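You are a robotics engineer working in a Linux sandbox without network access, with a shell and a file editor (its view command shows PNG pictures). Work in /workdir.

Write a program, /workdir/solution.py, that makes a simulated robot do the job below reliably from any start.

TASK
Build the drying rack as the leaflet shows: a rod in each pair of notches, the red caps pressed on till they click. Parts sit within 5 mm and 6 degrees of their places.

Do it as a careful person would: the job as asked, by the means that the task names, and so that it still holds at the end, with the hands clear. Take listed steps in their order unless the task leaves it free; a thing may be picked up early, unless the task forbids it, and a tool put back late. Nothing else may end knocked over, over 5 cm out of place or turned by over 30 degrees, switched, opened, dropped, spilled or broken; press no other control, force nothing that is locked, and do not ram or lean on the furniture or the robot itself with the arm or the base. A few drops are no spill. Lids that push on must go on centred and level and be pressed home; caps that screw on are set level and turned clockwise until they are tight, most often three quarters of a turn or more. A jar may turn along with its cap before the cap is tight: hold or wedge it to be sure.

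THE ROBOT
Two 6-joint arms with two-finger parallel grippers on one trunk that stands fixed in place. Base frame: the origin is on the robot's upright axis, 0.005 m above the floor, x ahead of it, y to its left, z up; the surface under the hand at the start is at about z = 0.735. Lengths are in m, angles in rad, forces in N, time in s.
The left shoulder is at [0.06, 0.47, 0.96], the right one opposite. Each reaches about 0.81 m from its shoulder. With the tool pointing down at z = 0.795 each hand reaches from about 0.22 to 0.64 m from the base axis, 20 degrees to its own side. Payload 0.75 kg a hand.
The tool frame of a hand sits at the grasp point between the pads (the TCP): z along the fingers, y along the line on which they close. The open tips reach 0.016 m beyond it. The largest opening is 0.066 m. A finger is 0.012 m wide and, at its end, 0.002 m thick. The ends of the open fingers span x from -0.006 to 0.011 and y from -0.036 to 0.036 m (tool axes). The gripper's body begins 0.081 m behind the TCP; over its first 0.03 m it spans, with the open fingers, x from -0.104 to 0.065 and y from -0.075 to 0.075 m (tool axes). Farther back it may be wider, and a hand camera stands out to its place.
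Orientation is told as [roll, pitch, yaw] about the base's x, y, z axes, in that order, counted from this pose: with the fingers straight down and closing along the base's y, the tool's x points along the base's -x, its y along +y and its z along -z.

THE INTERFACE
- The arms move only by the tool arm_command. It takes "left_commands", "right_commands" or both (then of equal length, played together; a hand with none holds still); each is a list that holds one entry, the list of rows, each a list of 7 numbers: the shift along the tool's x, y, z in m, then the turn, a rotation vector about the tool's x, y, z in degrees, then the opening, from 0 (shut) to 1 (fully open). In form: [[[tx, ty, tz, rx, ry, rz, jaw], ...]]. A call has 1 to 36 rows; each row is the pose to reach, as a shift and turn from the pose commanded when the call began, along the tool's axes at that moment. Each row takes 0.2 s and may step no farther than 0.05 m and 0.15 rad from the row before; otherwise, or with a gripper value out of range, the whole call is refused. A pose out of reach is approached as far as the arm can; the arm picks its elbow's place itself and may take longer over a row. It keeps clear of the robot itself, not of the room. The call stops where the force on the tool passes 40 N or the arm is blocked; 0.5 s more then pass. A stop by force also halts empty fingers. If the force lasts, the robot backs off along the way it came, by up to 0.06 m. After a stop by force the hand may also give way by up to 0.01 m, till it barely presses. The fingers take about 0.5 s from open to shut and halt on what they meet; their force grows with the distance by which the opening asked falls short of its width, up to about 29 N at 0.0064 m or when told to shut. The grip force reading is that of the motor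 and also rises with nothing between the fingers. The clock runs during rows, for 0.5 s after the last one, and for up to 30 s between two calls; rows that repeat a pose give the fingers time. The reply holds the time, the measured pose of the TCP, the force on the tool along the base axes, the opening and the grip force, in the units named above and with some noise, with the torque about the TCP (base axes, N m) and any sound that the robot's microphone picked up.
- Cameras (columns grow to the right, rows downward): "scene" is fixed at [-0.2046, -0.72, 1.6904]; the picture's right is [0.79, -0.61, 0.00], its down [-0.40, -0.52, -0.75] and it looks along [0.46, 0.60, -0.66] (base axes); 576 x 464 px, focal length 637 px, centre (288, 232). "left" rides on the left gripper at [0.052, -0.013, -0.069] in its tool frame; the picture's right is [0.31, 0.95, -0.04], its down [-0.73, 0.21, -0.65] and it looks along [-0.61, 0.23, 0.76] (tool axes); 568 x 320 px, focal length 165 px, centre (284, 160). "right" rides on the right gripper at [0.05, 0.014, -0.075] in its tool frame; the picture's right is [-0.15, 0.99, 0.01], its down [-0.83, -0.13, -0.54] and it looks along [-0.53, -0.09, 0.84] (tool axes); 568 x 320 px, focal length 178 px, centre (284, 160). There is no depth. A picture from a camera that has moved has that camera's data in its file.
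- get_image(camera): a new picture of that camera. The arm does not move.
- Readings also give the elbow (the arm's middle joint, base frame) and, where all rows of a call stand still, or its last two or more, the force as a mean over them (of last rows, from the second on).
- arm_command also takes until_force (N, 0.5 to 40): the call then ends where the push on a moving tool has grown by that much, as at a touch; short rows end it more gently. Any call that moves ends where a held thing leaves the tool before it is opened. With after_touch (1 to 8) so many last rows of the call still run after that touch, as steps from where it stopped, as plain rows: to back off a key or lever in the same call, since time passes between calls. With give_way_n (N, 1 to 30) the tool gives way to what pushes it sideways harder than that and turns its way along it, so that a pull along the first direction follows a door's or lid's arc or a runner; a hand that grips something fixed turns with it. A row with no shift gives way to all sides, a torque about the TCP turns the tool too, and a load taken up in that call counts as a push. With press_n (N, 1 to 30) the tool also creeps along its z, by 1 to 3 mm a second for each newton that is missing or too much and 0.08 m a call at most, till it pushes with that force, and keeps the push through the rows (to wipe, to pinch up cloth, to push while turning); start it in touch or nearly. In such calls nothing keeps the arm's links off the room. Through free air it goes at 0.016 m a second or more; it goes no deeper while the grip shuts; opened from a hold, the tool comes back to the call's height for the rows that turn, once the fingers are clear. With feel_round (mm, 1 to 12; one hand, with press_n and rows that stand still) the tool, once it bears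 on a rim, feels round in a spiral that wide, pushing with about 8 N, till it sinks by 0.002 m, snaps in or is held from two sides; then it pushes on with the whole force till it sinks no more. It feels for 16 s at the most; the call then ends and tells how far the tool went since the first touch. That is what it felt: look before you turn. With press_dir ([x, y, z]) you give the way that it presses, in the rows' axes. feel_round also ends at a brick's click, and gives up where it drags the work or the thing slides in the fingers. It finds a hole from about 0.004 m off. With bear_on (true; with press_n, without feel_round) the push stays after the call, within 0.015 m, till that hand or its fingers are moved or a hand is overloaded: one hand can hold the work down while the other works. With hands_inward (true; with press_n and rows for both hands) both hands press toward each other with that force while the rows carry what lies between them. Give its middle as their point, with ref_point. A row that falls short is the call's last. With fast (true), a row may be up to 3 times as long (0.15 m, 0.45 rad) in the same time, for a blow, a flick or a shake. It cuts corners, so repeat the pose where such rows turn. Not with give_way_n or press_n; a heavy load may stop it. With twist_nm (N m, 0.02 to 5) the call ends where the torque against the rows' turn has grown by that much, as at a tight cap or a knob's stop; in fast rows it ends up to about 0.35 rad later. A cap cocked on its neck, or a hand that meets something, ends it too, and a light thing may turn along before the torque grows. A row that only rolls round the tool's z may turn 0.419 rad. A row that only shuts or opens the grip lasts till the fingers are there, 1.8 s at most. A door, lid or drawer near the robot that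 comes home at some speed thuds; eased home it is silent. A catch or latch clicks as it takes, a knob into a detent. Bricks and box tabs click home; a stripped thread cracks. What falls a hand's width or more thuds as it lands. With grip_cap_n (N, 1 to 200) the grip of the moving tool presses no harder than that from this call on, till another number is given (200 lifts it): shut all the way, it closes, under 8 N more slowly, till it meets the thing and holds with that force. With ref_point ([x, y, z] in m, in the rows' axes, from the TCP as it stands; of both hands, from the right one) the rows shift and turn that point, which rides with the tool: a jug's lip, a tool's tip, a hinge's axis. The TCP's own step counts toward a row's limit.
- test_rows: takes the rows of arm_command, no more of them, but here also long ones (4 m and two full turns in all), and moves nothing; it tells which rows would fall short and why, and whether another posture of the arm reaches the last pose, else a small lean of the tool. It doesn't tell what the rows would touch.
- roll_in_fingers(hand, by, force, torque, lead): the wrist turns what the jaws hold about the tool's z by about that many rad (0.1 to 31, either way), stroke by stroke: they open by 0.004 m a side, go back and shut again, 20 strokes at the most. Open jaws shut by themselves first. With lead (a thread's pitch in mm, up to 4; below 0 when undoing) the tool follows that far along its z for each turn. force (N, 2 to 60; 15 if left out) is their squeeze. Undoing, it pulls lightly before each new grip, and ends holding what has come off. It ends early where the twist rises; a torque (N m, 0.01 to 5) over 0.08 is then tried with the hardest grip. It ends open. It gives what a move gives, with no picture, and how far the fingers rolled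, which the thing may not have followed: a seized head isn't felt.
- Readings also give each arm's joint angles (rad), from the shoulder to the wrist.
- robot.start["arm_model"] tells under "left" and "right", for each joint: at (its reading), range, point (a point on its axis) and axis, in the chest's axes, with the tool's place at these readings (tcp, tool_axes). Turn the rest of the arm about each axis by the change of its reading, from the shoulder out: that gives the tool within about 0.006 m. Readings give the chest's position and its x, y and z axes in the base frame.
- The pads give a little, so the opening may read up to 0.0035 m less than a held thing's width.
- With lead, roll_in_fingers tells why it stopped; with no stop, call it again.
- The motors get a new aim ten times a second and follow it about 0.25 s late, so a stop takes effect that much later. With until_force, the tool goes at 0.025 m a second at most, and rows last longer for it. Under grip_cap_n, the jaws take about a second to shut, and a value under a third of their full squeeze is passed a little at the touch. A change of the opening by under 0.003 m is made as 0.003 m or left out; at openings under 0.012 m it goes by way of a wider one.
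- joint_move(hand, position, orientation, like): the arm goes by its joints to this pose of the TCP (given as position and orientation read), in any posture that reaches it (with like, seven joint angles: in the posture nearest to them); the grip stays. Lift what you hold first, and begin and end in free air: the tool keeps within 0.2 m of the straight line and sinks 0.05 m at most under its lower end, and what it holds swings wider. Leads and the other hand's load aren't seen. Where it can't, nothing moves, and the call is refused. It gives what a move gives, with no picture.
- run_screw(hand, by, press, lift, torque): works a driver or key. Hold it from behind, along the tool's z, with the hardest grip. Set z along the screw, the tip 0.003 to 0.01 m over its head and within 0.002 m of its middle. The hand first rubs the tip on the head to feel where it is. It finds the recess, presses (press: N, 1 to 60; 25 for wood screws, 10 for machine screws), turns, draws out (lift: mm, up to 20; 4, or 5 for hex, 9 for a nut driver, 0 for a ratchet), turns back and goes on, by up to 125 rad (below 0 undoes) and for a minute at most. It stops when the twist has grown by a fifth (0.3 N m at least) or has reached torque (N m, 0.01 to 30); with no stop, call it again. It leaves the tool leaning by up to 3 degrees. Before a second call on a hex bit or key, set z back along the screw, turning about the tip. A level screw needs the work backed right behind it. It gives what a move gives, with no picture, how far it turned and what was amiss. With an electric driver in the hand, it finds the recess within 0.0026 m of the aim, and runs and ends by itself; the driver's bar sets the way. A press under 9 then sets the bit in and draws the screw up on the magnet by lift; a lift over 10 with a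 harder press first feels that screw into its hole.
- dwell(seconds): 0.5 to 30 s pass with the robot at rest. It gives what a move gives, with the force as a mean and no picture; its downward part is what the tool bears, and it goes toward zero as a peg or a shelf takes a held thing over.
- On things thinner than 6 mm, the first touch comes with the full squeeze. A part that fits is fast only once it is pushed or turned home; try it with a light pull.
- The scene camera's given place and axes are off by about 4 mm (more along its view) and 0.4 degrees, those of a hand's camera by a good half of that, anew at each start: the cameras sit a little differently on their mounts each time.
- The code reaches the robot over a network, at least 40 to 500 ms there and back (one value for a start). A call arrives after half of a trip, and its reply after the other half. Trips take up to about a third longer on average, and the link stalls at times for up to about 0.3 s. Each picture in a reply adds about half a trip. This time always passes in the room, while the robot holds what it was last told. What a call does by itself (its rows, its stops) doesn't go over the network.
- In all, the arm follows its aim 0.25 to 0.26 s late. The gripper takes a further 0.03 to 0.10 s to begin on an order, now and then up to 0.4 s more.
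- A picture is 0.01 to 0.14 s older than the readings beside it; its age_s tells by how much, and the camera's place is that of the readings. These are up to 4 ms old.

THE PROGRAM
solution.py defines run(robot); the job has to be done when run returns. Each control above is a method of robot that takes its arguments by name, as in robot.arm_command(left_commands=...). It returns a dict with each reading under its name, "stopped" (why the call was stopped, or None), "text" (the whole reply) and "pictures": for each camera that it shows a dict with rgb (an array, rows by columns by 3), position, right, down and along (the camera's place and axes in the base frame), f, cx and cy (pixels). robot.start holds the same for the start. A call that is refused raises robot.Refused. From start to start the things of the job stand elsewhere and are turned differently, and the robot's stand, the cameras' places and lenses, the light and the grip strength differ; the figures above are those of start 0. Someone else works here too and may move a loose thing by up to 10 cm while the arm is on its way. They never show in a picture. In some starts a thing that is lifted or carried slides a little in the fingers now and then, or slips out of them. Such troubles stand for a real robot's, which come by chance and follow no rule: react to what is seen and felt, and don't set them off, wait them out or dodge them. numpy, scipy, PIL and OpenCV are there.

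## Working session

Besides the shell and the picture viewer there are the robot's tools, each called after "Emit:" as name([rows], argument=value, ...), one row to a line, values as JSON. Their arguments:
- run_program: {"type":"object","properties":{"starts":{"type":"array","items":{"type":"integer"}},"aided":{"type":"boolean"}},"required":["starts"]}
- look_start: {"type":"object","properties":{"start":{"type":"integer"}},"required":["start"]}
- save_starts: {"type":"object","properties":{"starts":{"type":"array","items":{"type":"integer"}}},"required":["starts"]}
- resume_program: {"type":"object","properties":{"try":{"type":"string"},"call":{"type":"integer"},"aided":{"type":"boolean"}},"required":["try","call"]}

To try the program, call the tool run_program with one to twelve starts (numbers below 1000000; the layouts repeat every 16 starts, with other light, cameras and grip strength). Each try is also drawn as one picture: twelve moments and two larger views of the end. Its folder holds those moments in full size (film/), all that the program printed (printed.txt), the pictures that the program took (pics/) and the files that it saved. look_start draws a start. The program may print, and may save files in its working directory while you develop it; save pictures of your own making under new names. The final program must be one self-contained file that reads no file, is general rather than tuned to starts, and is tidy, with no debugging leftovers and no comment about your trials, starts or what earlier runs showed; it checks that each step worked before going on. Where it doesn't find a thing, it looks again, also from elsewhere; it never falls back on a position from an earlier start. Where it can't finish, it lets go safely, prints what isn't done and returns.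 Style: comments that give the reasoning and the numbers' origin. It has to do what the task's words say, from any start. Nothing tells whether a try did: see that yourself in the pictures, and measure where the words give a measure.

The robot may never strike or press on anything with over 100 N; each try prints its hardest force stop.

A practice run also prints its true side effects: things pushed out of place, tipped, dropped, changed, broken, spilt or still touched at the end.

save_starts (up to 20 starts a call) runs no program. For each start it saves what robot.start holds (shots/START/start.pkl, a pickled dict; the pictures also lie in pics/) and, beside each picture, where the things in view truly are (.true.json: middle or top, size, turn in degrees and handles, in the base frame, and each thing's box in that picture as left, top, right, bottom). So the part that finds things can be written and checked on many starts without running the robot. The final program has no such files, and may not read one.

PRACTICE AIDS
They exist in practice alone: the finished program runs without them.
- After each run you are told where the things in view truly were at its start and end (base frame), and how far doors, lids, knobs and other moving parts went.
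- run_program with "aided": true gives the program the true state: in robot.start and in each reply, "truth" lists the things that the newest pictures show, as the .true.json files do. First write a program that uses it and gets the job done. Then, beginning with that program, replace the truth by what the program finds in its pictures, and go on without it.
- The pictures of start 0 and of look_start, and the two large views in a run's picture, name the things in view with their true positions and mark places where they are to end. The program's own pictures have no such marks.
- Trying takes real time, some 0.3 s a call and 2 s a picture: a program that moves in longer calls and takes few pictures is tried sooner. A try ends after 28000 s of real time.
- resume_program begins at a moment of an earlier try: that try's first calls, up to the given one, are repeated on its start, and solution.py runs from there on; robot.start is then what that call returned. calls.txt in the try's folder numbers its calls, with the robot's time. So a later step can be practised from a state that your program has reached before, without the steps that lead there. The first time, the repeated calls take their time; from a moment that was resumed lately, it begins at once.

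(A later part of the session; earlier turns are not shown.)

Emit:
run_program(starts=[96,98,101,102,104,109,110,118])

```text
start 96: the program ran to its end; ended at 2326 s after 1343 calls; force stops 0; side effects: none; picture: runs/019_start96/film.png
truly, at the start (base frame, m): drying rack base middle [0.42, 0.141, 0.756], turned -74.0 degrees; wooden rack post middle [0.628, -0.138, 0.754], turned -168.0 degrees; wooden rack post middle [0.593, -0.145, 0.754], turned -168.0 degrees; wooden rack post middle [0.558, -0.152, 0.754], turned -168.0 degrees; wooden rack post middle [0.523, -0.159, 0.754], turned -168.0 degrees; teal notched rail middle [0.483, -0.164, 0.75], turned -168.0 degrees; teal notched rail middle [0.406, -0.186, 0.75], turned -169.0 degrees; wooden drying rod middle [0.306, 0.532, 0.753], turned 105.0 degrees; wooden drying rod middle [0.314, 0.503, 0.753], turned -75.0 degrees; wooden drying rod middle [0.321, 0.474, 0.753], turned -75.0 degrees; wooden drying rod middle [0.329, 0.445, 0.753], turned -75.0 degrees; yellow notched rail middle [0.37, -0.188, 0.75], turned -168.0 degrees; yellow notched rail middle [0.445, -0.172, 0.75], turned -168.0 degrees; wooden drying rod middle [0.337, 0.416, 0.753], turned -75.0 degrees; wooden drying rod middle [0.345, 0.387, 0.753], turned -75.0 degrees; wooden drying rod middle [0.352, 0.358, 0.753], turned -75.0 degrees
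truly, at the end (base frame, m): drying rack base middle [0.42, 0.141, 0.756], turned -74.0 degrees; wooden rack post middle [0.313, 0.232, 0.843], turned 72.0 degrees; wooden rack post middle [0.378, 0.006, 0.843], turned 81.0 degrees; wooden rack post middle [0.526, 0.049, 0.843], turned 61.0 degrees; teal notched rail middle [0.388, 0.253, 0.846], turned 106.0 degrees; teal notched rail middle [0.453, 0.027, 0.846], turned -74.0 degrees; wooden drying rod middle [0.468, 0.155, 0.854], turned 16.0 degrees; wooden drying rod middle [0.436, 0.145, 0.854], turned -164.0 degrees; wooden drying rod middle [0.404, 0.135, 0.854], turned -164.0 degrees; wooden drying rod middle [0.372, 0.125, 0.854], turned -164.0 degrees; yellow notched rail middle [0.452, 0.028, 0.921], turned 106.0 degrees; yellow notched rail middle [0.388, 0.254, 0.921], turned 106.0 degrees; wooden drying rod middle [0.469, 0.155, 0.929], turned -164.0 degrees; wooden drying rod middle [0.436, 0.146, 0.929], turned -164.0 degrees; wooden drying rod middle [0.404, 0.136, 0.929], turned 16.0 degrees; wooden drying rod middle [0.372, 0.126, 0.929], turned 16.0 degrees
Setback: the cap isn't where it was seen
The rack is built, and all caps have clicked.
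done 20
calls 1343 t 2323.4 wall 3471 cpu 270 pics 400 MB 515

start 98: the program ran to its end; ended at 1985 s after 1522 calls; force stops 0; side effects: none; picture: runs/019_start98/film.png
truly, at the start (base frame, m): drying rack base middle [0.399, 0.166, 0.763], turned -66.0 degrees; wooden rack post middle [0.596, -0.067, 0.761], turned -164.0 degrees; wooden rack post middle [0.562, -0.077, 0.761], turned -164.0 degrees; wooden rack post middle [0.527, -0.086, 0.761], turned -164.0 degrees; wooden rack post middle [0.493, -0.096, 0.761], turned -164.0 degrees; teal notched rail middle [0.416, -0.114, 0.757], turned 16.0 degrees; teal notched rail middle [0.342, -0.135, 0.757], turned 16.0 degrees; wooden drying rod middle [0.28, 0.594, 0.76], turned -79.0 degrees; wooden drying rod middle [0.285, 0.565, 0.76], turned -79.0 degrees; wooden drying rod middle [0.291, 0.535, 0.76], turned -79.0 degrees; wooden drying rod middle [0.297, 0.505, 0.76], turned -79.0 degrees; yellow notched rail middle [0.379, -0.125, 0.757], turned 16.0 degrees; yellow notched rail middle [0.453, -0.104, 0.757], turned 16.0 degrees; wooden drying rod middle [0.303, 0.476, 0.76], turned -79.0 degrees; wooden drying rod middle [0.309, 0.446, 0.76], turned -79.0 degrees; wooden drying rod middle [0.315, 0.417, 0.76], turned -79.0 degrees
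truly, at the end (base frame, m): drying rack base middle [0.399, 0.166, 0.763], turned -66.0 degrees; wooden rack post middle [0.281, 0.242, 0.85], turned 57.0 degrees; wooden rack post middle [0.376, 0.027, 0.85], turned 88.0 degrees; wooden rack post middle [0.422, 0.305, 0.85], turned 54.0 degrees; wooden rack post middle [0.517, 0.089, 0.85], turned 58.0 degrees; teal notched rail middle [0.351, 0.273, 0.853], turned -66.0 degrees; teal notched rail middle [0.446, 0.058, 0.853], turned 114.0 degrees; wooden drying rod middle [0.445, 0.187, 0.937], turned -156.0 degrees; wooden drying rod middle [0.353, 0.144, 0.937], turned 24.0 degrees; wooden drying rod middle [0.383, 0.157, 0.862], turned -156.0 degrees; wooden drying rod middle [0.445, 0.186, 0.862], turned -156.0 degrees; yellow notched rail middle [0.447, 0.058, 0.928], turned -66.0 degrees; yellow notched rail middle [0.352, 0.273, 0.928], turned -67.0 degrees; wooden drying rod middle [0.415, 0.172, 0.862], turned -156.0 degrees; wooden drying rod middle [0.353, 0.144, 0.862], turned -156.0 degrees; wooden drying rod middle [0.414, 0.174, 0.937], turned -156.0 degrees
Setback: the post isn't where it should be
Setback: the fingers don't get round the teal rail
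Setback: the teal rail doesn't go in
Setback: a rod had to be searched for
The rack is built, and all caps have clicked.
done 20
calls 1522 t 1984.5 wall 2863 cpu 295 pics 451 MB 495

start 101: the program ran to its end; ended at 1773 s after 1228 calls; force stops 0; side effects: none; picture: runs/019_start101/film.png
truly, at the start (base frame, m): drying rack base middle [0.567, -0.063, 0.768], turned -94.0 degrees; wooden rack post middle [0.619, -0.406, 0.766], turned 163.0 degrees; wooden rack post middle [0.575, -0.397, 0.765], turned 172.0 degrees; wooden rack post middle [0.537, -0.392, 0.765], turned 172.0 degrees; wooden rack post middle [0.499, -0.387, 0.765], turned 172.0 degrees; teal notched rail middle [0.335, -0.362, 0.761], turned 172.0 degrees; teal notched rail middle [0.376, -0.367, 0.761], turned 172.0 degrees; wooden drying rod middle [0.551, 0.377, 0.764], turned 83.0 degrees; wooden drying rod middle [0.547, 0.345, 0.764], turned -97.0 degrees; wooden drying rod middle [0.543, 0.313, 0.764], turned -97.0 degrees; wooden drying rod middle [0.539, 0.282, 0.764], turned -97.0 degrees; yellow notched rail middle [0.457, -0.378, 0.761], turned 172.0 degrees; yellow notched rail middle [0.417, -0.373, 0.761], turned -11.0 degrees; wooden drying rod middle [0.535, 0.25, 0.764], turned -97.0 degrees; wooden drying rod middle [0.531, 0.218, 0.764], turned -97.0 degrees; wooden drying rod middle [0.527, 0.186, 0.764], turned -97.0 degrees
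truly, at the end (base frame, m): drying rack base middle [0.567, -0.063, 0.768], turned -94.0 degrees; wooden rack post middle [0.477, -0.183, 0.861], turned -46.0 degrees; wooden rack post middle [0.494, 0.067, 0.861], turned 7.0 degrees; wooden rack post middle [0.641, -0.195, 0.861], turned 69.0 degrees; wooden rack post middle [0.658, 0.056, 0.861], turned 131.0 degrees; teal notched rail middle [0.575, 0.062, 0.864], turned 86.0 degrees; teal notched rail middle [0.56, -0.189, 0.864], turned 86.0 degrees; wooden drying rod middle [0.621, -0.067, 0.873], turned 176.0 degrees; wooden drying rod middle [0.586, -0.065, 0.873], turned 176.0 degrees; wooden drying rod middle [0.549, -0.064, 0.873], turned 176.0 degrees; wooden drying rod middle [0.513, -0.06, 0.873], turned 176.0 degrees; yellow notched rail middle [0.559, -0.189, 0.945], turned 86.0 degrees; yellow notched rail middle [0.577, 0.062, 0.945], turned 86.0 degrees; wooden drying rod middle [0.622, -0.066, 0.954], turned -4.0 degrees; wooden drying rod middle [0.586, -0.064, 0.954], turned 176.0 degrees; wooden drying rod middle [0.55, -0.063, 0.954], turned 176.0 degrees
The rack is built, and all caps have clicked.
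done 20
calls 1228 t 1771.5 wall 2416 cpu 189 pics 362 MB 534

start 102: the program ran to its end; ended at 2206 s after 1250 calls; force stops 0; side effects: none; picture: runs/019_start102/film.png
truly, at the start (base frame, m): drying rack base middle [0.505, -0.047, 0.769], turned -105.0 degrees; wooden rack post middle [0.568, -0.392, 0.766], turned 166.0 degrees; wooden rack post middle [0.533, -0.383, 0.766], turned 166.0 degrees; wooden rack post middle [0.498, -0.374, 0.766], turned 166.0 degrees; wooden rack post middle [0.464, -0.365, 0.766], turned 166.0 degrees; teal notched rail middle [0.426, -0.352, 0.762], turned 166.0 degrees; teal notched rail middle [0.356, -0.333, 0.762], turned 166.0 degrees; wooden drying rod middle [0.576, 0.363, 0.765], turned 82.0 degrees; wooden drying rod middle [0.572, 0.333, 0.765], turned -98.0 degrees; wooden drying rod middle [0.567, 0.303, 0.765], turned -98.0 degrees; wooden drying rod middle [0.563, 0.273, 0.765], turned -98.0 degrees; yellow notched rail middle [0.314, -0.323, 0.762], turned 169.0 degrees; yellow notched rail middle [0.388, -0.343, 0.762], turned 166.0 degrees; wooden drying rod middle [0.558, 0.244, 0.765], turned -98.0 degrees; wooden drying rod middle [0.554, 0.214, 0.765], turned -98.0 degrees; wooden drying rod middle [0.55, 0.184, 0.765], turned -98.0 degrees
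truly, at the end (base frame, m): drying rack base middle [0.505, -0.047, 0.769], turned -105.0 degrees; wooden rack post middle [0.401, -0.141, 0.855], turned 95.0 degrees; wooden rack post middle [0.461, 0.086, 0.855], turned 84.0 degrees; wooden rack post middle [0.55, -0.18, 0.855], turned 85.0 degrees; teal notched rail middle [0.476, -0.16, 0.858], turned 75.0 degrees; teal notched rail middle [0.536, 0.067, 0.858], turned 75.0 degrees; wooden drying rod middle [0.554, -0.06, 0.867], turned -15.0 degrees; wooden drying rod middle [0.522, -0.052, 0.867], turned 165.0 degrees; wooden drying rod middle [0.489, -0.043, 0.867], turned 165.0 degrees; wooden drying rod middle [0.457, -0.033, 0.867], turned 165.0 degrees; yellow notched rail middle [0.536, 0.067, 0.933], turned 75.0 degrees; yellow notched rail middle [0.475, -0.16, 0.933], turned -104.0 degrees; wooden drying rod middle [0.555, -0.059, 0.942], turned 165.0 degrees; wooden drying rod middle [0.522, -0.052, 0.942], turned 165.0 degrees; wooden drying rod middle [0.489, -0.041, 0.942], turned 165.0 degrees; wooden drying rod middle [0.456, -0.034, 0.942], turned -15.0 degrees
Setback: a post had to be searched for
Setback: something is in the way of the right hand
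Setback: something is in the way of the right hand
The rack is built, and all caps have clicked.
done 20
calls 1250 t 2203.4 wall 3077 cpu 325 pics 394 MB 517

start 104: the program ran to its end; ended at 2463 s after 1848 calls; force stops 0; side effects: rack cap is still touched; picture: runs/019_start104/film.png
truly, at the start (base frame, m): drying rack base middle [0.561, -0.143, 0.764], turned -122.0 degrees; wooden rack post middle [0.591, -0.473, 0.762], turned 165.0 degrees; wooden rack post middle [0.556, -0.464, 0.762], turned 165.0 degrees; wooden rack post middle [0.521, -0.455, 0.762], turned 165.0 degrees; wooden rack post middle [0.485, -0.446, 0.762], turned 165.0 degrees; teal notched rail middle [0.323, -0.404, 0.758], turned -16.0 degrees; teal notched rail middle [0.371, -0.413, 0.758], turned 165.0 degrees; wooden drying rod middle [0.591, 0.287, 0.761], turned 82.0 degrees; wooden drying rod middle [0.587, 0.257, 0.761], turned -98.0 degrees; wooden drying rod middle [0.583, 0.226, 0.761], turned -98.0 degrees; wooden drying rod middle [0.578, 0.196, 0.761], turned -98.0 degrees; yellow notched rail middle [0.447, -0.433, 0.758], turned -15.0 degrees; yellow notched rail middle [0.409, -0.423, 0.758], turned 165.0 degrees; wooden drying rod middle [0.574, 0.165, 0.761], turned -98.0 degrees; wooden drying rod middle [0.57, 0.135, 0.761], turned -98.0 degrees; wooden drying rod middle [0.566, 0.105, 0.761], turned -98.0 degrees
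truly, at the end (base frame, m): drying rack base middle [0.561, -0.143, 0.764], turned -122.0 degrees; wooden rack post middle [0.432, -0.204, 0.853], turned -52.0 degrees; wooden rack post middle [0.557, 0.0, 0.853], turned 2.0 degrees; wooden rack post middle [0.566, -0.287, 0.853], turned -58.0 degrees; wooden rack post middle [0.691, -0.082, 0.853], turned 3.0 degrees; teal notched rail middle [0.624, -0.04, 0.856], turned -122.0 degrees; teal notched rail middle [0.499, -0.246, 0.856], turned -122.0 degrees; wooden drying rod middle [0.606, -0.17, 0.865], turned 149.0 degrees; wooden drying rod middle [0.576, -0.153, 0.865], turned -31.0 degrees; wooden drying rod middle [0.546, -0.135, 0.865], turned 149.0 degrees; wooden drying rod middle [0.517, -0.117, 0.865], turned 148.0 degrees; yellow notched rail middle [0.499, -0.246, 0.933], turned -122.0 degrees; yellow notched rail middle [0.625, -0.041, 0.933], turned -121.0 degrees; wooden drying rod middle [0.574, 0.165, 0.761], turned -98.0 degrees; wooden drying rod middle [0.57, 0.135, 0.761], turned -98.0 degrees; wooden drying rod middle [0.566, 0.105, 0.761], turned -98.0 degrees
Setback: the teal rail isn't where it should be
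Setback: the fingers haven't closed on the cap alone
Setback: the right arm stopped: stopped in row 7 (right hand): the held thing left the tool; the commanded pose is now the measured one
Setback: the cap isn't where it should be
Setback: the cap doesn't go in
Setback: the cap doesn't go in
Setback: no place to lay the cap down
Setback: the cap doesn't go in
Setback: the cap doesn't go in
Setback: the cap isn't where it should be
Setback: no place to lay the cap down
Setback: the cap isn't where it should be
Setback: the cap isn't where it should be
Setback: the cap isn't where it should be
Setback: the cap isn't where it was seen
Setback: the cap doesn't go in
Setback: no place to lay the cap down
Setback: no place to lay the cap down
Setback: no place to lay the cap down
Setback: no place to lay the cap down
Not done: 1 of the 4 caps.
Not done: 4 of the 8 rods.
done 15
calls 1848 t 2462.7 wall 4027 cpu 425 pics 590 MB 533

start 109: the program ran to its end; ended at 2062 s after 1223 calls; force stops 0; side effects: none; picture: runs/019_start109/film.png
truly, at the start (base frame, m): drying rack base middle [0.566, 0.029, 0.769], turned -71.0 degrees; wooden rack post middle [0.733, -0.234, 0.767], turned -171.0 degrees; wooden rack post middle [0.697, -0.24, 0.767], turned -171.0 degrees; wooden rack post middle [0.66, -0.246, 0.767], turned -171.0 degrees; wooden rack post middle [0.623, -0.253, 0.767], turned -171.0 degrees; teal notched rail middle [0.541, -0.274, 0.763], turned 6.0 degrees; teal notched rail middle [0.5, -0.261, 0.763], turned -173.0 degrees; wooden drying rod middle [0.442, 0.447, 0.766], turned -71.0 degrees; wooden drying rod middle [0.453, 0.418, 0.766], turned -71.0 degrees; wooden drying rod middle [0.463, 0.388, 0.766], turned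 -71.0 degrees; wooden drying rod middle [0.473, 0.359, 0.766], turned -71.0 degrees; yellow notched rail middle [0.463, -0.276, 0.763], turned -171.0 degrees; yellow notched rail middle [0.582, -0.256, 0.763], turned 9.0 degrees; wooden drying rod middle [0.484, 0.329, 0.766], turned -71.0 degrees; wooden drying rod middle [0.494, 0.299, 0.766], turned -71.0 degrees; wooden drying rod middle [0.504, 0.27, 0.766], turned -71.0 degrees
truly, at the end (base frame, m): drying rack base middle [0.566, 0.029, 0.769], turned -71.0 degrees; wooden rack post middle [0.45, 0.119, 0.86], turned 30.0 degrees; wooden rack post middle [0.53, -0.112, 0.86], turned -56.0 degrees; wooden rack post middle [0.602, 0.171, 0.86], turned 37.0 degrees; wooden rack post middle [0.681, -0.061, 0.86], turned -3.0 degrees; teal notched rail middle [0.526, 0.144, 0.863], turned -71.0 degrees; teal notched rail middle [0.606, -0.087, 0.863], turned 109.0 degrees; wooden drying rod middle [0.617, 0.045, 0.872], turned 19.0 degrees; wooden drying rod middle [0.583, 0.034, 0.872], turned -161.0 degrees; wooden drying rod middle [0.55, 0.022, 0.872], turned -161.0 degrees; wooden drying rod middle [0.516, 0.011, 0.872], turned -161.0 degrees; yellow notched rail middle [0.605, -0.086, 0.941], turned 109.0 degrees; yellow notched rail middle [0.526, 0.145, 0.941], turned 109.0 degrees; wooden drying rod middle [0.615, 0.048, 0.95], turned -161.0 degrees; wooden drying rod middle [0.582, 0.035, 0.95], turned -161.0 degrees; wooden drying rod middle [0.549, 0.023, 0.95], turned -161.0 degrees
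Setback: the rod isn't where it was seen
The rack is built, and all caps have clicked.
done 20
calls 1223 t 2060.1 wall 2775 cpu 216 pics 371 MB 517

start 110: the program ran to its end; ended at 1578 s after 1258 calls; force stops 0; side effects: none; picture: runs/019_start110/film.png
truly, at the start (base frame, m): drying rack base middle [0.549, -0.03, 0.765], turned -94.0 degrees; wooden rack post middle [0.621, -0.349, 0.762], turned 174.0 degrees; wooden rack post middle [0.582, -0.345, 0.762], turned 174.0 degrees; wooden rack post middle [0.542, -0.341, 0.762], turned 174.0 degrees; wooden rack post middle [0.503, -0.336, 0.762], turned 174.0 degrees; teal notched rail middle [0.459, -0.328, 0.758], turned 174.0 degrees; teal notched rail middle [0.368, -0.328, 0.758], turned 172.0 degrees; wooden drying rod middle [0.613, 0.403, 0.761], turned 80.0 degrees; wooden drying rod middle [0.607, 0.37, 0.761], turned -100.0 degrees; wooden drying rod middle [0.601, 0.337, 0.761], turned -100.0 degrees; wooden drying rod middle [0.596, 0.304, 0.761], turned -100.0 degrees; yellow notched rail middle [0.331, -0.314, 0.758], turned 174.0 degrees; yellow notched rail middle [0.416, -0.323, 0.758], turned 174.0 degrees; wooden drying rod middle [0.59, 0.271, 0.761], turned -100.0 degrees; wooden drying rod middle [0.584, 0.238, 0.761], turned -100.0 degrees; wooden drying rod middle [0.579, 0.205, 0.761], turned -100.0 degrees
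truly, at the end (base frame, m): drying rack base middle [0.549, -0.03, 0.765], turned -94.0 degrees; wooden rack post middle [0.455, -0.155, 0.862], turned -38.0 degrees; wooden rack post middle [0.626, -0.166, 0.862], turned -21.0 degrees; teal notched rail middle [0.541, -0.16, 0.865], turned -94.0 degrees; teal notched rail middle [0.558, 0.101, 0.865], turned 86.0 degrees; wooden drying rod middle [0.568, -0.032, 0.874], turned -4.0 degrees; wooden drying rod middle [0.606, -0.033, 0.874], turned 176.0 degrees; wooden drying rod middle [0.531, -0.028, 0.874], turned 176.0 degrees; wooden drying rod middle [0.493, -0.026, 0.874], turned 176.0 degrees; yellow notched rail middle [0.558, 0.101, 0.948], turned 86.0 degrees; yellow notched rail middle [0.54, -0.16, 0.948], turned 86.0 degrees; wooden drying rod middle [0.605, -0.033, 0.958], turned 176.0 degrees; wooden drying rod middle [0.567, -0.031, 0.958], turned 176.0 degrees; wooden drying rod middle [0.53, -0.029, 0.958], turned -4.0 degrees; wooden drying rod middle [0.492, -0.027, 0.958], turned -4.0 degrees; red post cap middle [0.455, -0.155, 0.963], turned 153.0 degrees
Setback: something is in the way of the right hand
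The rack is built, and all caps have clicked.
done 20
calls 1258 t 1577.4 wall 2241 cpu 207 pics 367 MB 536

start 118: the program ran to its end; ended at 1837 s after 1159 calls; force stops 0; side effects: none; picture: runs/019_start118/film.png
truly, at the start (base frame, m): drying rack base middle [0.505, -0.047, 0.769], turned -105.0 degrees; wooden rack post middle [0.567, -0.392, 0.766], turned 166.0 degrees; wooden rack post middle [0.533, -0.383, 0.766], turned 166.0 degrees; wooden rack post middle [0.498, -0.374, 0.766], turned 166.0 degrees; wooden rack post middle [0.464, -0.365, 0.766], turned 166.0 degrees; teal notched rail middle [0.426, -0.352, 0.762], turned 166.0 degrees; teal notched rail middle [0.356, -0.333, 0.762], turned 166.0 degrees; wooden drying rod middle [0.576, 0.363, 0.765], turned 82.0 degrees; wooden drying rod middle [0.572, 0.333, 0.765], turned -98.0 degrees; wooden drying rod middle [0.567, 0.303, 0.765], turned -98.0 degrees; wooden drying rod middle [0.563, 0.273, 0.765], turned -98.0 degrees; yellow notched rail middle [0.314, -0.324, 0.762], turned 169.0 degrees; yellow notched rail middle [0.388, -0.343, 0.762], turned 166.0 degrees; wooden drying rod middle [0.558, 0.244, 0.765], turned -98.0 degrees; wooden drying rod middle [0.554, 0.214, 0.765], turned -98.0 degrees; wooden drying rod middle [0.55, 0.184, 0.765], turned -98.0 degrees
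truly, at the end (base frame, m): drying rack base middle [0.505, -0.047, 0.769], turned -105.0 degrees; wooden rack post middle [0.401, -0.141, 0.855], turned 91.0 degrees; wooden rack post middle [0.461, 0.086, 0.855], turned 77.0 degrees; wooden rack post middle [0.55, -0.18, 0.855], turned 84.0 degrees; wooden rack post middle [0.61, 0.047, 0.855], turned 50.0 degrees; teal notched rail middle [0.475, -0.16, 0.858], turned 75.0 degrees; teal notched rail middle [0.535, 0.067, 0.858], turned 75.0 degrees; wooden drying rod middle [0.554, -0.061, 0.867], turned -15.0 degrees; wooden drying rod middle [0.521, -0.052, 0.867], turned 165.0 degrees; wooden drying rod middle [0.489, -0.044, 0.867], turned 165.0 degrees; wooden drying rod middle [0.456, -0.035, 0.867], turned 165.0 degrees; yellow notched rail middle [0.535, 0.067, 0.933], turned 75.0 degrees; yellow notched rail middle [0.476, -0.16, 0.933], turned -105.0 degrees; wooden drying rod middle [0.555, -0.059, 0.942], turned 165.0 degrees; wooden drying rod middle [0.522, -0.051, 0.942], turned 165.0 degrees; wooden drying rod middle [0.489, -0.041, 0.942], turned -14.0 degrees
The rack is built, and all caps have clicked.
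done 20
calls 1159 t 1836.9 wall 2529 cpu 211 pics 348 MB 510
```

```bash
cd /workdir; grep -nE "SETBACK|SEAT|LAYDOWN|FORGET|TAKE|FIT|PRESS|snap" runs/019_start104/log.txt | sed -n '/SEAT 1[2-5]/,$p' | cut -c1-170 | head -90
```

```text
895:[ 806  1095] SEAT 13 cap [69.5 -8.0 93.2] base [565.2 -140.5 739.3] -121.4 scale 0.9581
897:[ 807  1107]  TAKE right cap6 at[ 0  0 14] z[-0.3 -0.6 -0.8] x[ 0.4  0.7 -0.6] toolz [-0.3 -0.6 -0.8]
909:[ 823  1134] SETBACK in take the fingers haven't closed on the cap alone
917:[ 828  1141] SEAT 13 cap [69.5 -8.0 93.2] base [564.9 -140.4 739.2] -121.5 scale 0.9582
918:[ 828  1141]  TAKE right cap6 at[ 0  0 15] z[ 0.  0. -1.] x[-0.5  0.9  0. ] toolz [0.0 0.0 -1.0]
928:[ 838  1158]  FIT right cap6
930:[ 839  1161] SETBACK in travel the right arm stopped: stopped in row 7 (right hand): the held thing left the tool; the commanded pose is now the measured one
932:[ 839  1161]  FORGET cap6
941:[ 846  1169] SEAT 13 cap [69.5 -8.0 93.2] base [564.9 -140.3 739.2] -121.5 scale 0.9582
942:[ 846  1169]  TAKE right cap7 at[ 0  0 13] z[ 0.4 -0.2 -0.9] x[-0.8  0.5 -0.4] toolz [0.0 0.4 -0.9]
953:[ 858  1189]  FIT right cap7
973:[ 875  1208]  TAKE right cap7 at[ 0  0 14] z[ 0.4  0.8 -0.4] x[-0.2 -0.4 -0.9] toolz [0.4 0.8 -0.4]
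983:[ 886  1223]  FIT right cap7
1009:[ 909  1249]  PRESS right at[-3 -1 27] z[ 0.9  0.2 -0.4] x[-0.4 -0.1 -0.9]
1021:[ 923  1264] TEXT arm_command right joints allow a turn about the tool's z of: [2.094, -4.014] | heard: snap
1025:[ 926  1267] SEAT 15 cap [57.1 -28.3 93.2] base [565.5 -139.7 739.0] -121.4 scale 0.9584
1026:[ 926  1267]  TAKE right cap5 at[ 0  0 14] z[ 0.6  0.3 -0.8] x[-0.7 -0.4 -0.6] toolz [0.0 0.6 -0.8]
1039:[ 939  1290]  FIT right cap5
1081:[ 981  1359]  PRESS right at[ 3 -1 27] z[ 0.3 -0.1 -1. ] x[-0.9  0.2 -0.3]
1093:[ 996  1379] TEXT arm_command right joints allow a turn about the tool's z of: [2.269, -3.665] | heard: snap
1097:[ 999  1382] SEAT 12 cap [56.1 0.3 93.3] base [564.7 -139.9 738.9] -121.5 scale 0.9585
1098:[ 999  1382]  TAKE right cap8 at[ 0  0 14] z[-0.6  0.2 -0.8] x[ 0.7 -0.2 -0.6] toolz [0.2 -0.6 -0.8]
1110:[1011  1402]  FIT right cap8
1137:[1035  1430]  PRESS left at[ 0  0 28] z[ 0.5 -0.5 -0.8] x[-0.5  0.5 -0.6]
1150:[1050  1450] TEXT arm_command left joints allow a turn about the tool's z of: [2.967, -3.142] | heard: snap
1154:[1053  1454] SEAT 14 cap [43.7 -20.3 93.2] base [565.8 -140.5 738.8] -121.4 scale 0.9587
1156:[1054  1462]  TAKE right cap6 at[ 0  0 14] z[-1.  0. -0.] x[ 0.  0. -1.] toolz [-0.0 -0.0 -1.0]
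1167:[1066  1475]  FIT right cap6
1188:[1085  1506] SETBACK in measure the cap isn't where it should be
1196:[1089  1518] SEAT 14 cap [43.6 -20.2 93.3] base [565.0 -139.9 738.9] -121.4 scale 0.9587
1197:[1089  1518]  FIT right cap6
1332:[1210  1648] SETBACK in fit the cap doesn't go in
1340:[1214  1659] SEAT 14 cap [43.7 -20.2 93.5] base [565.0 -140.0 738.7] -121.5 scale 0.9588
1341:[1214  1659]  FIT right cap6
1481:[1342  1789] SETBACK in fit the cap doesn't go in
1489:[1346  1800]  LAYDOWN cap6
1490:[1346  1800] SETBACK in lay_down no place to lay the cap down
1495:[1347  1800] SEAT 14 cap [43.8 -20.3 93.4] base [565.1 -140.1 738.6] -121.5 scale 0.9589
1496:[1347  1800]  FIT right cap6
1639:[1479  1958] SETBACK in fit the cap doesn't go in
1647:[1483  1967] SEAT 14 cap [43.7 -20.2 93.5] base [565.2 -140.4 738.2] -121.5 scale 0.9592
1648:[1483  1967]  FIT right cap6
1791:[1612  2110] SETBACK in fit the cap doesn't go in
1799:[1616  2119] SEAT 14 cap [43.8 -20.1 93.4] base [565.2 -140.4 738.0] -121.4 scale 0.9591
1800:[1616  2119]  FIT right cap6
1829:[1645  2173] SETBACK in measure the cap isn't where it should be
1837:[1649  2184]  LAYDOWN cap6
1838:[1649  2184] SETBACK in lay_down no place to lay the cap down
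1843:[1650  2184] SEAT 14 cap [43.8 -20.2 93.5] base [565.2 -140.6 737.9] -121.4 scale 0.9591
1844:[1650  2184]  FIT right cap6
1854:[1659  2216] SETBACK in measure the cap isn't where it should be
1861:[1662  2224] SEAT 14 cap [43.8 -20.2 93.4] base [565.2 -140.6 737.9] -121.4 scale 0.9591
1862:[1662  2224]  FIT right cap6
1877:[1675  2246] SETBACK in measure the cap isn't where it should be
1885:[1679  2257] SEAT 14 cap [43.8 -20.1 93.5] base [565.2 -140.6 737.9] -121.4 scale 0.9591
1886:[1679  2257]  FIT right cap6
1896:[1688  2280] SETBACK in measure the cap isn't where it should be
1903:[1691  2287]  LAYDOWN cap6
1918:[1706  2303] SEAT 14 cap [43.8 -20.1 93.5] base [565.2 -140.6 737.9] -121.4 scale 0.9592
1919:[1706  2303]  TAKE right cap6 at[ 0  0 13] z[-0.4  0.1 -0.9] x[ 0.9 -0.2 -0.4] toolz [0.1 0.4 -0.9]
1924:[1712  2315] SETBACK in take the cap isn't where it was seen
1933:[1718  2322] SEAT 14 cap [43.9 -20.1 93.5] base [565.2 -140.3 737.9] -121.4 scale 0.9591
1934:[1718  2322]  TAKE right cap6 at[ 0  0 14] z[-0.6  0.  -0.8] x[ 0.8  0.  -0.6] toolz [0.0 0.6 -0.8]
1946:[1730  2341]  FIT right cap6
2076:[1847  2461] SETBACK in fit the cap doesn't go in
2079:[1848  2463]  LAYDOWN cap6
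2080:[1848  2463] SETBACK in lay_down no place to lay the cap down
2081:[1848  2463]  LAYDOWN cap6
2082:[1848  2463] SETBACK in lay_down no place to lay the cap down
2083:[1848  2463]  LAYDOWN cap6
2084:[1848  2463] SETBACK in lay_down no place to lay the cap down
2085:[1848  2463]  LAYDOWN cap6
2086:[1848  2463] SETBACK in lay_down no place to lay the cap down
```

View /workdir/runs/019_start104/film.png

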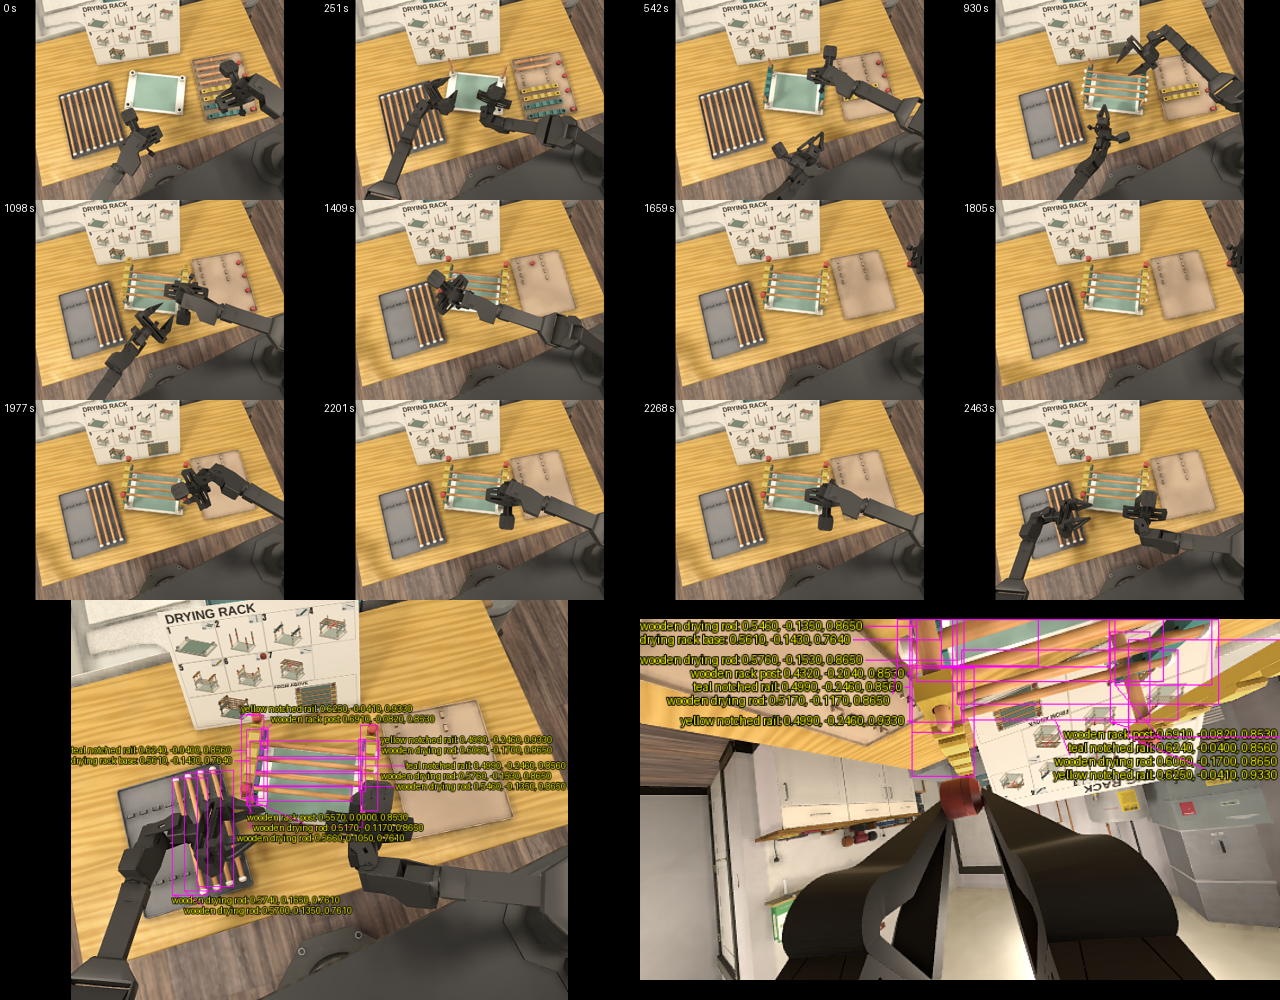

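```bash
cd /workdir && ./lg 19 104 807 846 'travel' ; echo ...; ./lg 19 104 1053 1089 'travel'
```

```text
807 TAKE right cap6 at[ 0  0 14] z[-.3 -.6 -.8] x[ .4  .7 -.6] toolz [-.3 -.6 -.8]
811 see v260 right  cap6 .86/127(2.1,.3)
813 step r z43.6 off [1.4 -.7 .9 .4 -.9 -.1]  F [0 1.3 .1] o34.0
814 step r z45.3 off [-.8 0 -.8 0 .4 -.2]  F [2.4 .8 -2.9] o34.0
815 see v261 right  cap6 .85/146(.1,.3)
816 step r z45.2 off [-.1 .3 -.7 -.1 -.1 .2]  F [1.0 .2 -.3] o34.0
817 step r z30.9 off [-.2 -.1 .5 -.2 -.1 .1]  F [-.6 0 1.2] o34.0
818 step r z26.2 off [.1 .6 .6 -.1 -.1 .2]  F [2.0 .3 1.1] o34.0
820 step r z26.2 off [0 0 -.2 -.1 -.2 -.5] push 0 F [-1.3 1.5 1.7] o23.6
822 step r z43.1 off [.3 1.2 .9 .1 -.1 .2] push 0 F [-.5 -.3 -1.7] o34.4
823 step r z67.7 off [-.2 .2 .9 0 -.1 .1] push 0 F [-.7 -.6 -2.1] o34.4
823 SETBACK in take the fingers haven't closed on the cap alone
823 STOCK
825 see v262 scene  base0 .72/721(.2,0)
825 see v262 scene  teal1 .23/221(.4,.1) teal2 .48/263(.2,.1) yell3 .69/546(.4,.2) yell4 .66/544(.2,.1) cap5 .82/75(4.9,.6) cap6 .77/77(1.9,0) cap7 .79/73(5.0,.3) cap8 .8
828 see v263 right  cap6 .86/179(1.1,.4)
828 SEEK 3 missing []
828 SEAT 13 cap [69.5 -8.0 93.2] base [564.9 -140.4 739.2] -121.5 scale .9582
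828 TAKE right cap6 at[ 0  0 15] z[ .  . -1.] x[-.5  .9  . ] toolz [0 0 -1.0]
830 see v264 right  cap6 .71/155(1.4,.7)
832 step r z50.9 off [.5 .3 .6 0 -.4 0]  F [.5 -.7 1.8] o34.0
833 see v265 right  cap6 .73/192(.7,.3)
834 step r z34.7 off [.6 .2 .3 -.1 -.4 .2]  F [.8 -.3 1.1] o34.0
835 step r z30.1 off [.1 .3 -1.0 .1 -.2 0]  F [-2.0 -.1 15.7] o34.4
836 took o17.6 grip 30.9
837 step r z55.6 off [-.1 -.8 -.4 -.1 .6 -.2]  F [.5 .3 -2.5] o17.6
838 step r z91.6 off [-.8 .2 -1.4 .2 .3 -.1]  F [-1.3 -.2 -2.7] o17.6
838 FIT right cap6
839 TEXT arm_command  heard: thud | stopped in row 7 (right hand): the held thing left the tool; the commanded pose is now the measured one
839 STOCK
839 FORGET cap6
843 see v266 scene  base0 .72/721(.2,.1)
843 see v266 scene  teal1 .23/219(.4,.1) teal2 .48/265(.2,.1) yell3 .69/546(.4,.2) yell4 .65/544(.2,.1) cap5 .80/76(6.9,.4) cap7 .82/73(7.5,.5) cap8 .84/72(6.7,.8) rod9 .
843 find v266 cap  left [1.5 1.6 1.6] .6s
846 see v267 right  cap8 .83/102(1.4,.5)
846 find v267 cap cap6[58.2 -46.1 75.2] z[1.0 .3 0] left [] .4s
846 SEEK 3 missing []
846 SEAT 13 cap [69.5 -8.0 93.2] base [564.9 -140.3 739.2] -121.5 scale .9582
846 TAKE right cap7 at[ 0  0 13] z[ .4 -.2 -.9] x[-.8  .5 -.4] toolz [0 .4 -.9]
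...
1053 SEAT 14 cap [43.7 -20.3 93.2] base [565.8 -140.5 738.8] -121.4 scale .9587
1054 TAKE right cap6 at[ 0  0 14] z[-1.  . -.] x[ .  . -1.] toolz [0 0 -1.0]
1057 see v313 right  cap6 .47/146(1.5,.6)
1059 step r z45.6 off [.7 .9 .8 .1 -.2 -.4]  F [-.6 -.2 1.3] o33.6
1060 see v314 right  cap6 .46/182(.7,.7)
1061 step r z28.6 off [.4 -.5 .4 0 -.5 .1]  F [.6 .2 .2] o33.6
1062 step r z22.7 off [-.7 -.8 .3 -.1 .1 0]  F [1.3 -.1 1.5] o33.6
1063 step r z22.0 off [.6 -.4 1.0 .1 0 0]  F [4.5 .5 -1.3] o33.6
1064 took o18.4 grip 31.1
1065 step r z46.2 off [-1.7 0 .8 0 .4 0]  F [2.7 .1 -1.4] o18.4
1066 step r z78.3 off [2.2 0 3.7 0 -.3 -.1]  F [.2 .4 -1.8] o18.4
1066 FIT right cap6
1068 see v315 scene  base0 .74/640(.7,0) yell3 .69/413(1.4,.7) post18 .54/32(2.1,.1) cap6 .53/50(.9,.1)
1069 see v316 right  yell3 .73/261(1.4,.8) post18 .51/89(1.8,.5) cap6 .22/166(.8,.1)
1071 see v317 left  base0 .71/248(4.9,.7) yell3 .64/452(1.1,.4) post18 .63/126(1.9,.3)
1073 see v318 left  base0 .76/1127(1.1,.2) yell3 .65/430(1.3,.1) post18 .60/184(1.5,.5)
1075 see v319 left  base0 .67/654(.5,.1) yell3 .62/350(1.1,.2) post18 .60/142(.7,.1)
1075 measured cap6 h [39.5] aside 1.2 turn .2 sd [1.6 1.2 3.1]
1076 step r z226.3 off [1.2 -.4 -.4 .1 .3 0]  F [-.9 -.9 1.6] o18.4
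1077 step r z225.3 off [-.4 .4 .6 .1 .1 0]  F [.8 2.0 -.4] o18.4
1078 see v320 left  base0 .67/655(.1,0) yell3 .64/342(.4,.1) post18 .64/130(.3,.1)
1079 see v321 right  yell3 .87/303(1.9,.5) post18 .57/152(1.7,.6) cap6 .34/167(.2,0)
1081 see v322 left  base0 .80/947(1.2,.1) yell3 .66/395(1.0,.1) post18 .74/46(1.2,.1)
1083 see v323 left  base0 .68/246(.9,.1) yell3 .65/259(.7,.1)
1085 see v324 left  base0 .71/319(.6,0) yell3 .63/312(.5,.1) post18 .75/63(.6,0)
1085 SETBACK in measure the cap isn't where it should be
1085 STOCK
1086 step r z246.3 off [.2 1.1 -.9 -.3 0 0] push 0 F [-.1 .6 -1.5] o18.4
1089 see v325 scene  base0 .72/724(.3,0)
1089 see v325 scene  teal1 .31/228(.4,0) teal2 .49/270(.4,1.7) yell3 .67/520(.8,.1) yell4 .60/497(.4,.2) cap5 .69/87(.6,.1) cap7 .67/86(2.1,.1) cap8 .76/89(.9,.1) rod9 .8
1089 SEEK 3 missing []
1089 SEAT 14 cap [43.6 -20.2 93.3] base [565.0 -139.9 738.9] -121.4 scale .9587
1089 FIT right cap6
```

```bash
cd /workdir && export OMP_NUM_THREADS=1; python zv.py 19:104 6 35 4 261 263 265 267r 313r 313 314r 314 316r 316 321r 315r && cp tmp/a.png tmp/b.png; cat zv.py
```

```text
"""zv.py RUN:START thing radius_mm cols ids... : crops round a thing (suffix r raw, f after fit)"""
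from off import *
ims=[];run=sys.argv[1];ti=int(sys.argv[2])
for a in sys.argv[5:]:
    if ':' in a: run=a;continue
    if a[0]=='t': ti=int(a[1:]);continue
    b,v=load(run,int(a.rstrip('fr')));t=b.things[ti]
    if a[-1]=='f':
        for u in b.known():
            f=Fitter(b,v,u).run()
            if f and f.support>.45: b.learn(*f.update)
    q=apply(inv(b.camera(v.camera)[0]),[b.middle(t)]);u=v.project(q)[0];r=float(sys.argv[3])*MM*v.f/q[0,2];N=1500//int(sys.argv[4]);z=N/2/r
    im=cv2.warpAffine(v.rgb[:,:,::-1].copy(),np.array([[z,0,N/2-z*u[0]],[0,z,N/2-z*u[1]]]),(N,N),flags=cv2.INTER_CUBIC)
    if a[-1]!='r':
        for w in b.known():
            f=Fitter(b,v,w)
            if f.choose_visible():
                for p in (f.samples()[0]-u)*z+N/2: cv2.circle(im,(int(round(p[0])),int(round(p[1]))),1,(255,0,0) if w is t else (255,0,255),-1)
    ims.append(label(im,a+v.camera[0]))
mont(ims,'tmp/a.png',int(sys.argv[4]))Traceback (most recent call last):
  File "/workdir/zv.py", line 12, in <module>
    q=apply(inv(b.camera(v.camera)[0]),[b.middle(t)]);u=v.project(q)[0];r=float(sys.argv[3])*MM*v.f/q[0,2];N=1500//int(sys.argv[4]);z=N/2/r
                                        ~~~~~~~~^^^
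  File "/workdir/lib.py", line 585, in middle
    return self.balls(thing)[:, :3].mean(0)
           ~~~~~~~~~~^^^^^^^
  File "/workdir/lib.py", line 582, in balls
    return np.c_[apply(self.where(thing) if T is None else T, balls[:, :3]), balls[:, 3]]
                       ~~~~~~~~~~^^^^^^^
  File "/workdir/lib.py", line 519, in where
    return self.frame(what)[0]
           ~~~~~~~~~~^^^^^^
  File "/workdir/lib.py", line 505, in frame
    return self.child(*self.frame(what.parent), what, what.local)
                       ~~~~~~~~~~^^^^^^^^^^^^^
  File "/workdir/lib.py", line 505, in frame
    return self.child(*self.frame(what.parent), what, what.local)
                                  ^^^^^^^^^^^
AttributeError: 'NoneType' object has no attribute 'parent'
```

View /workdir/tmp/b.png

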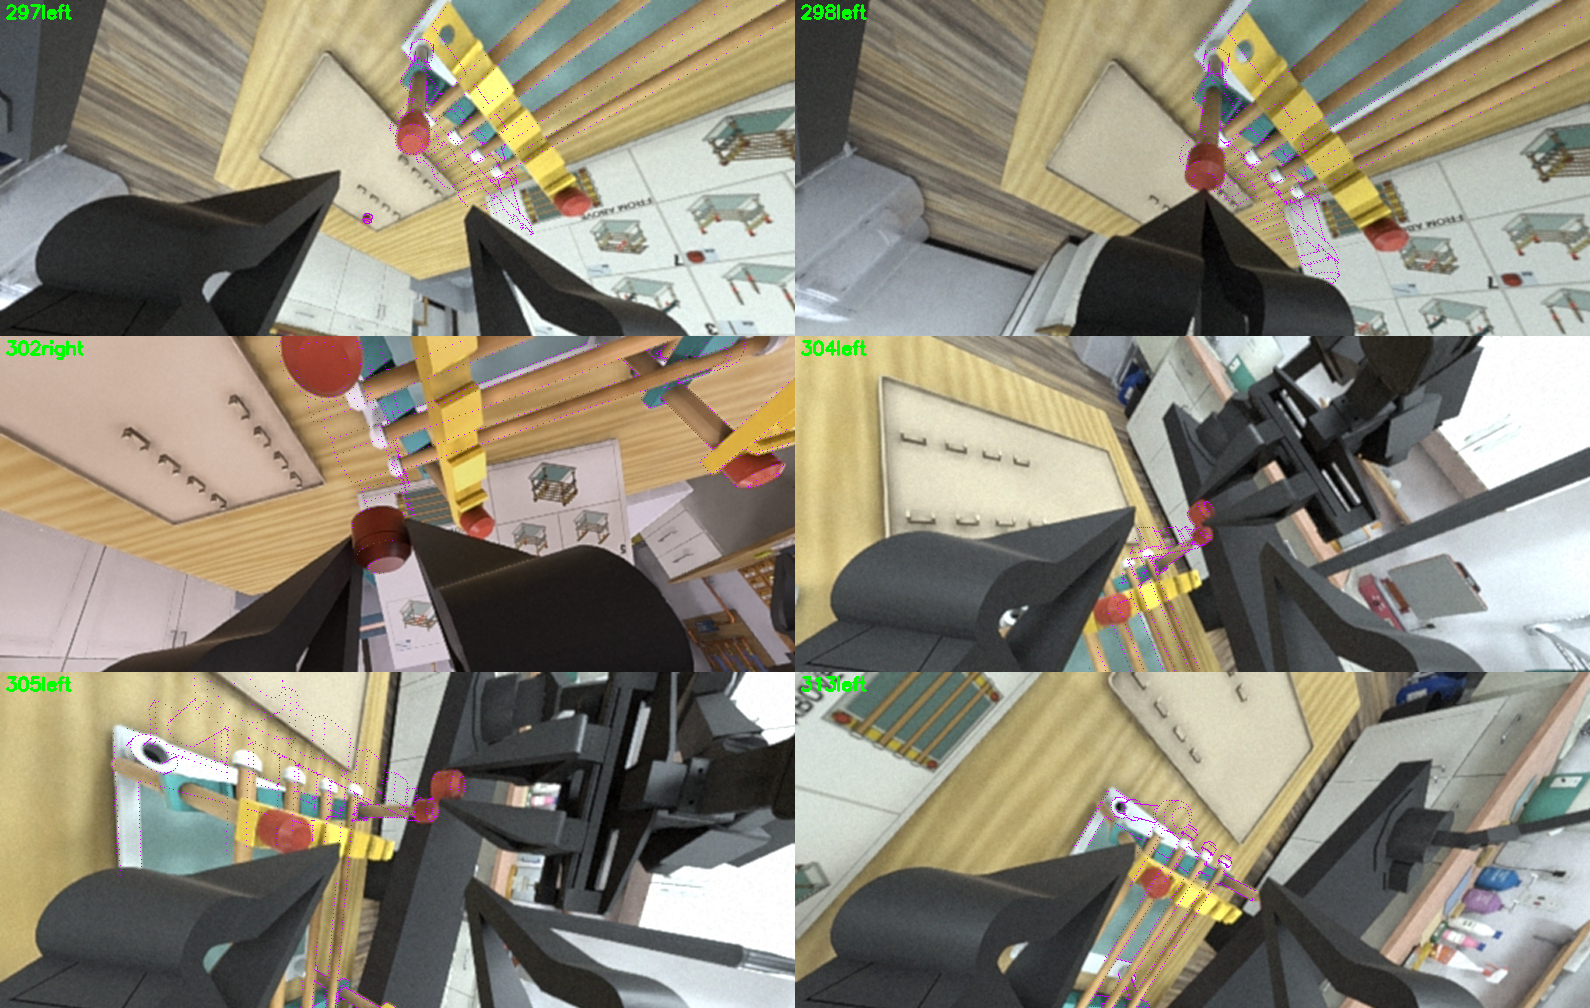

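```bash
cd /workdir && export OMP_NUM_THREADS=1; python zv.py 19:104 6 35 5 261r 263r 264r 265r 313r 314r 314 316r 321r 321
```

```text
(no output)
```

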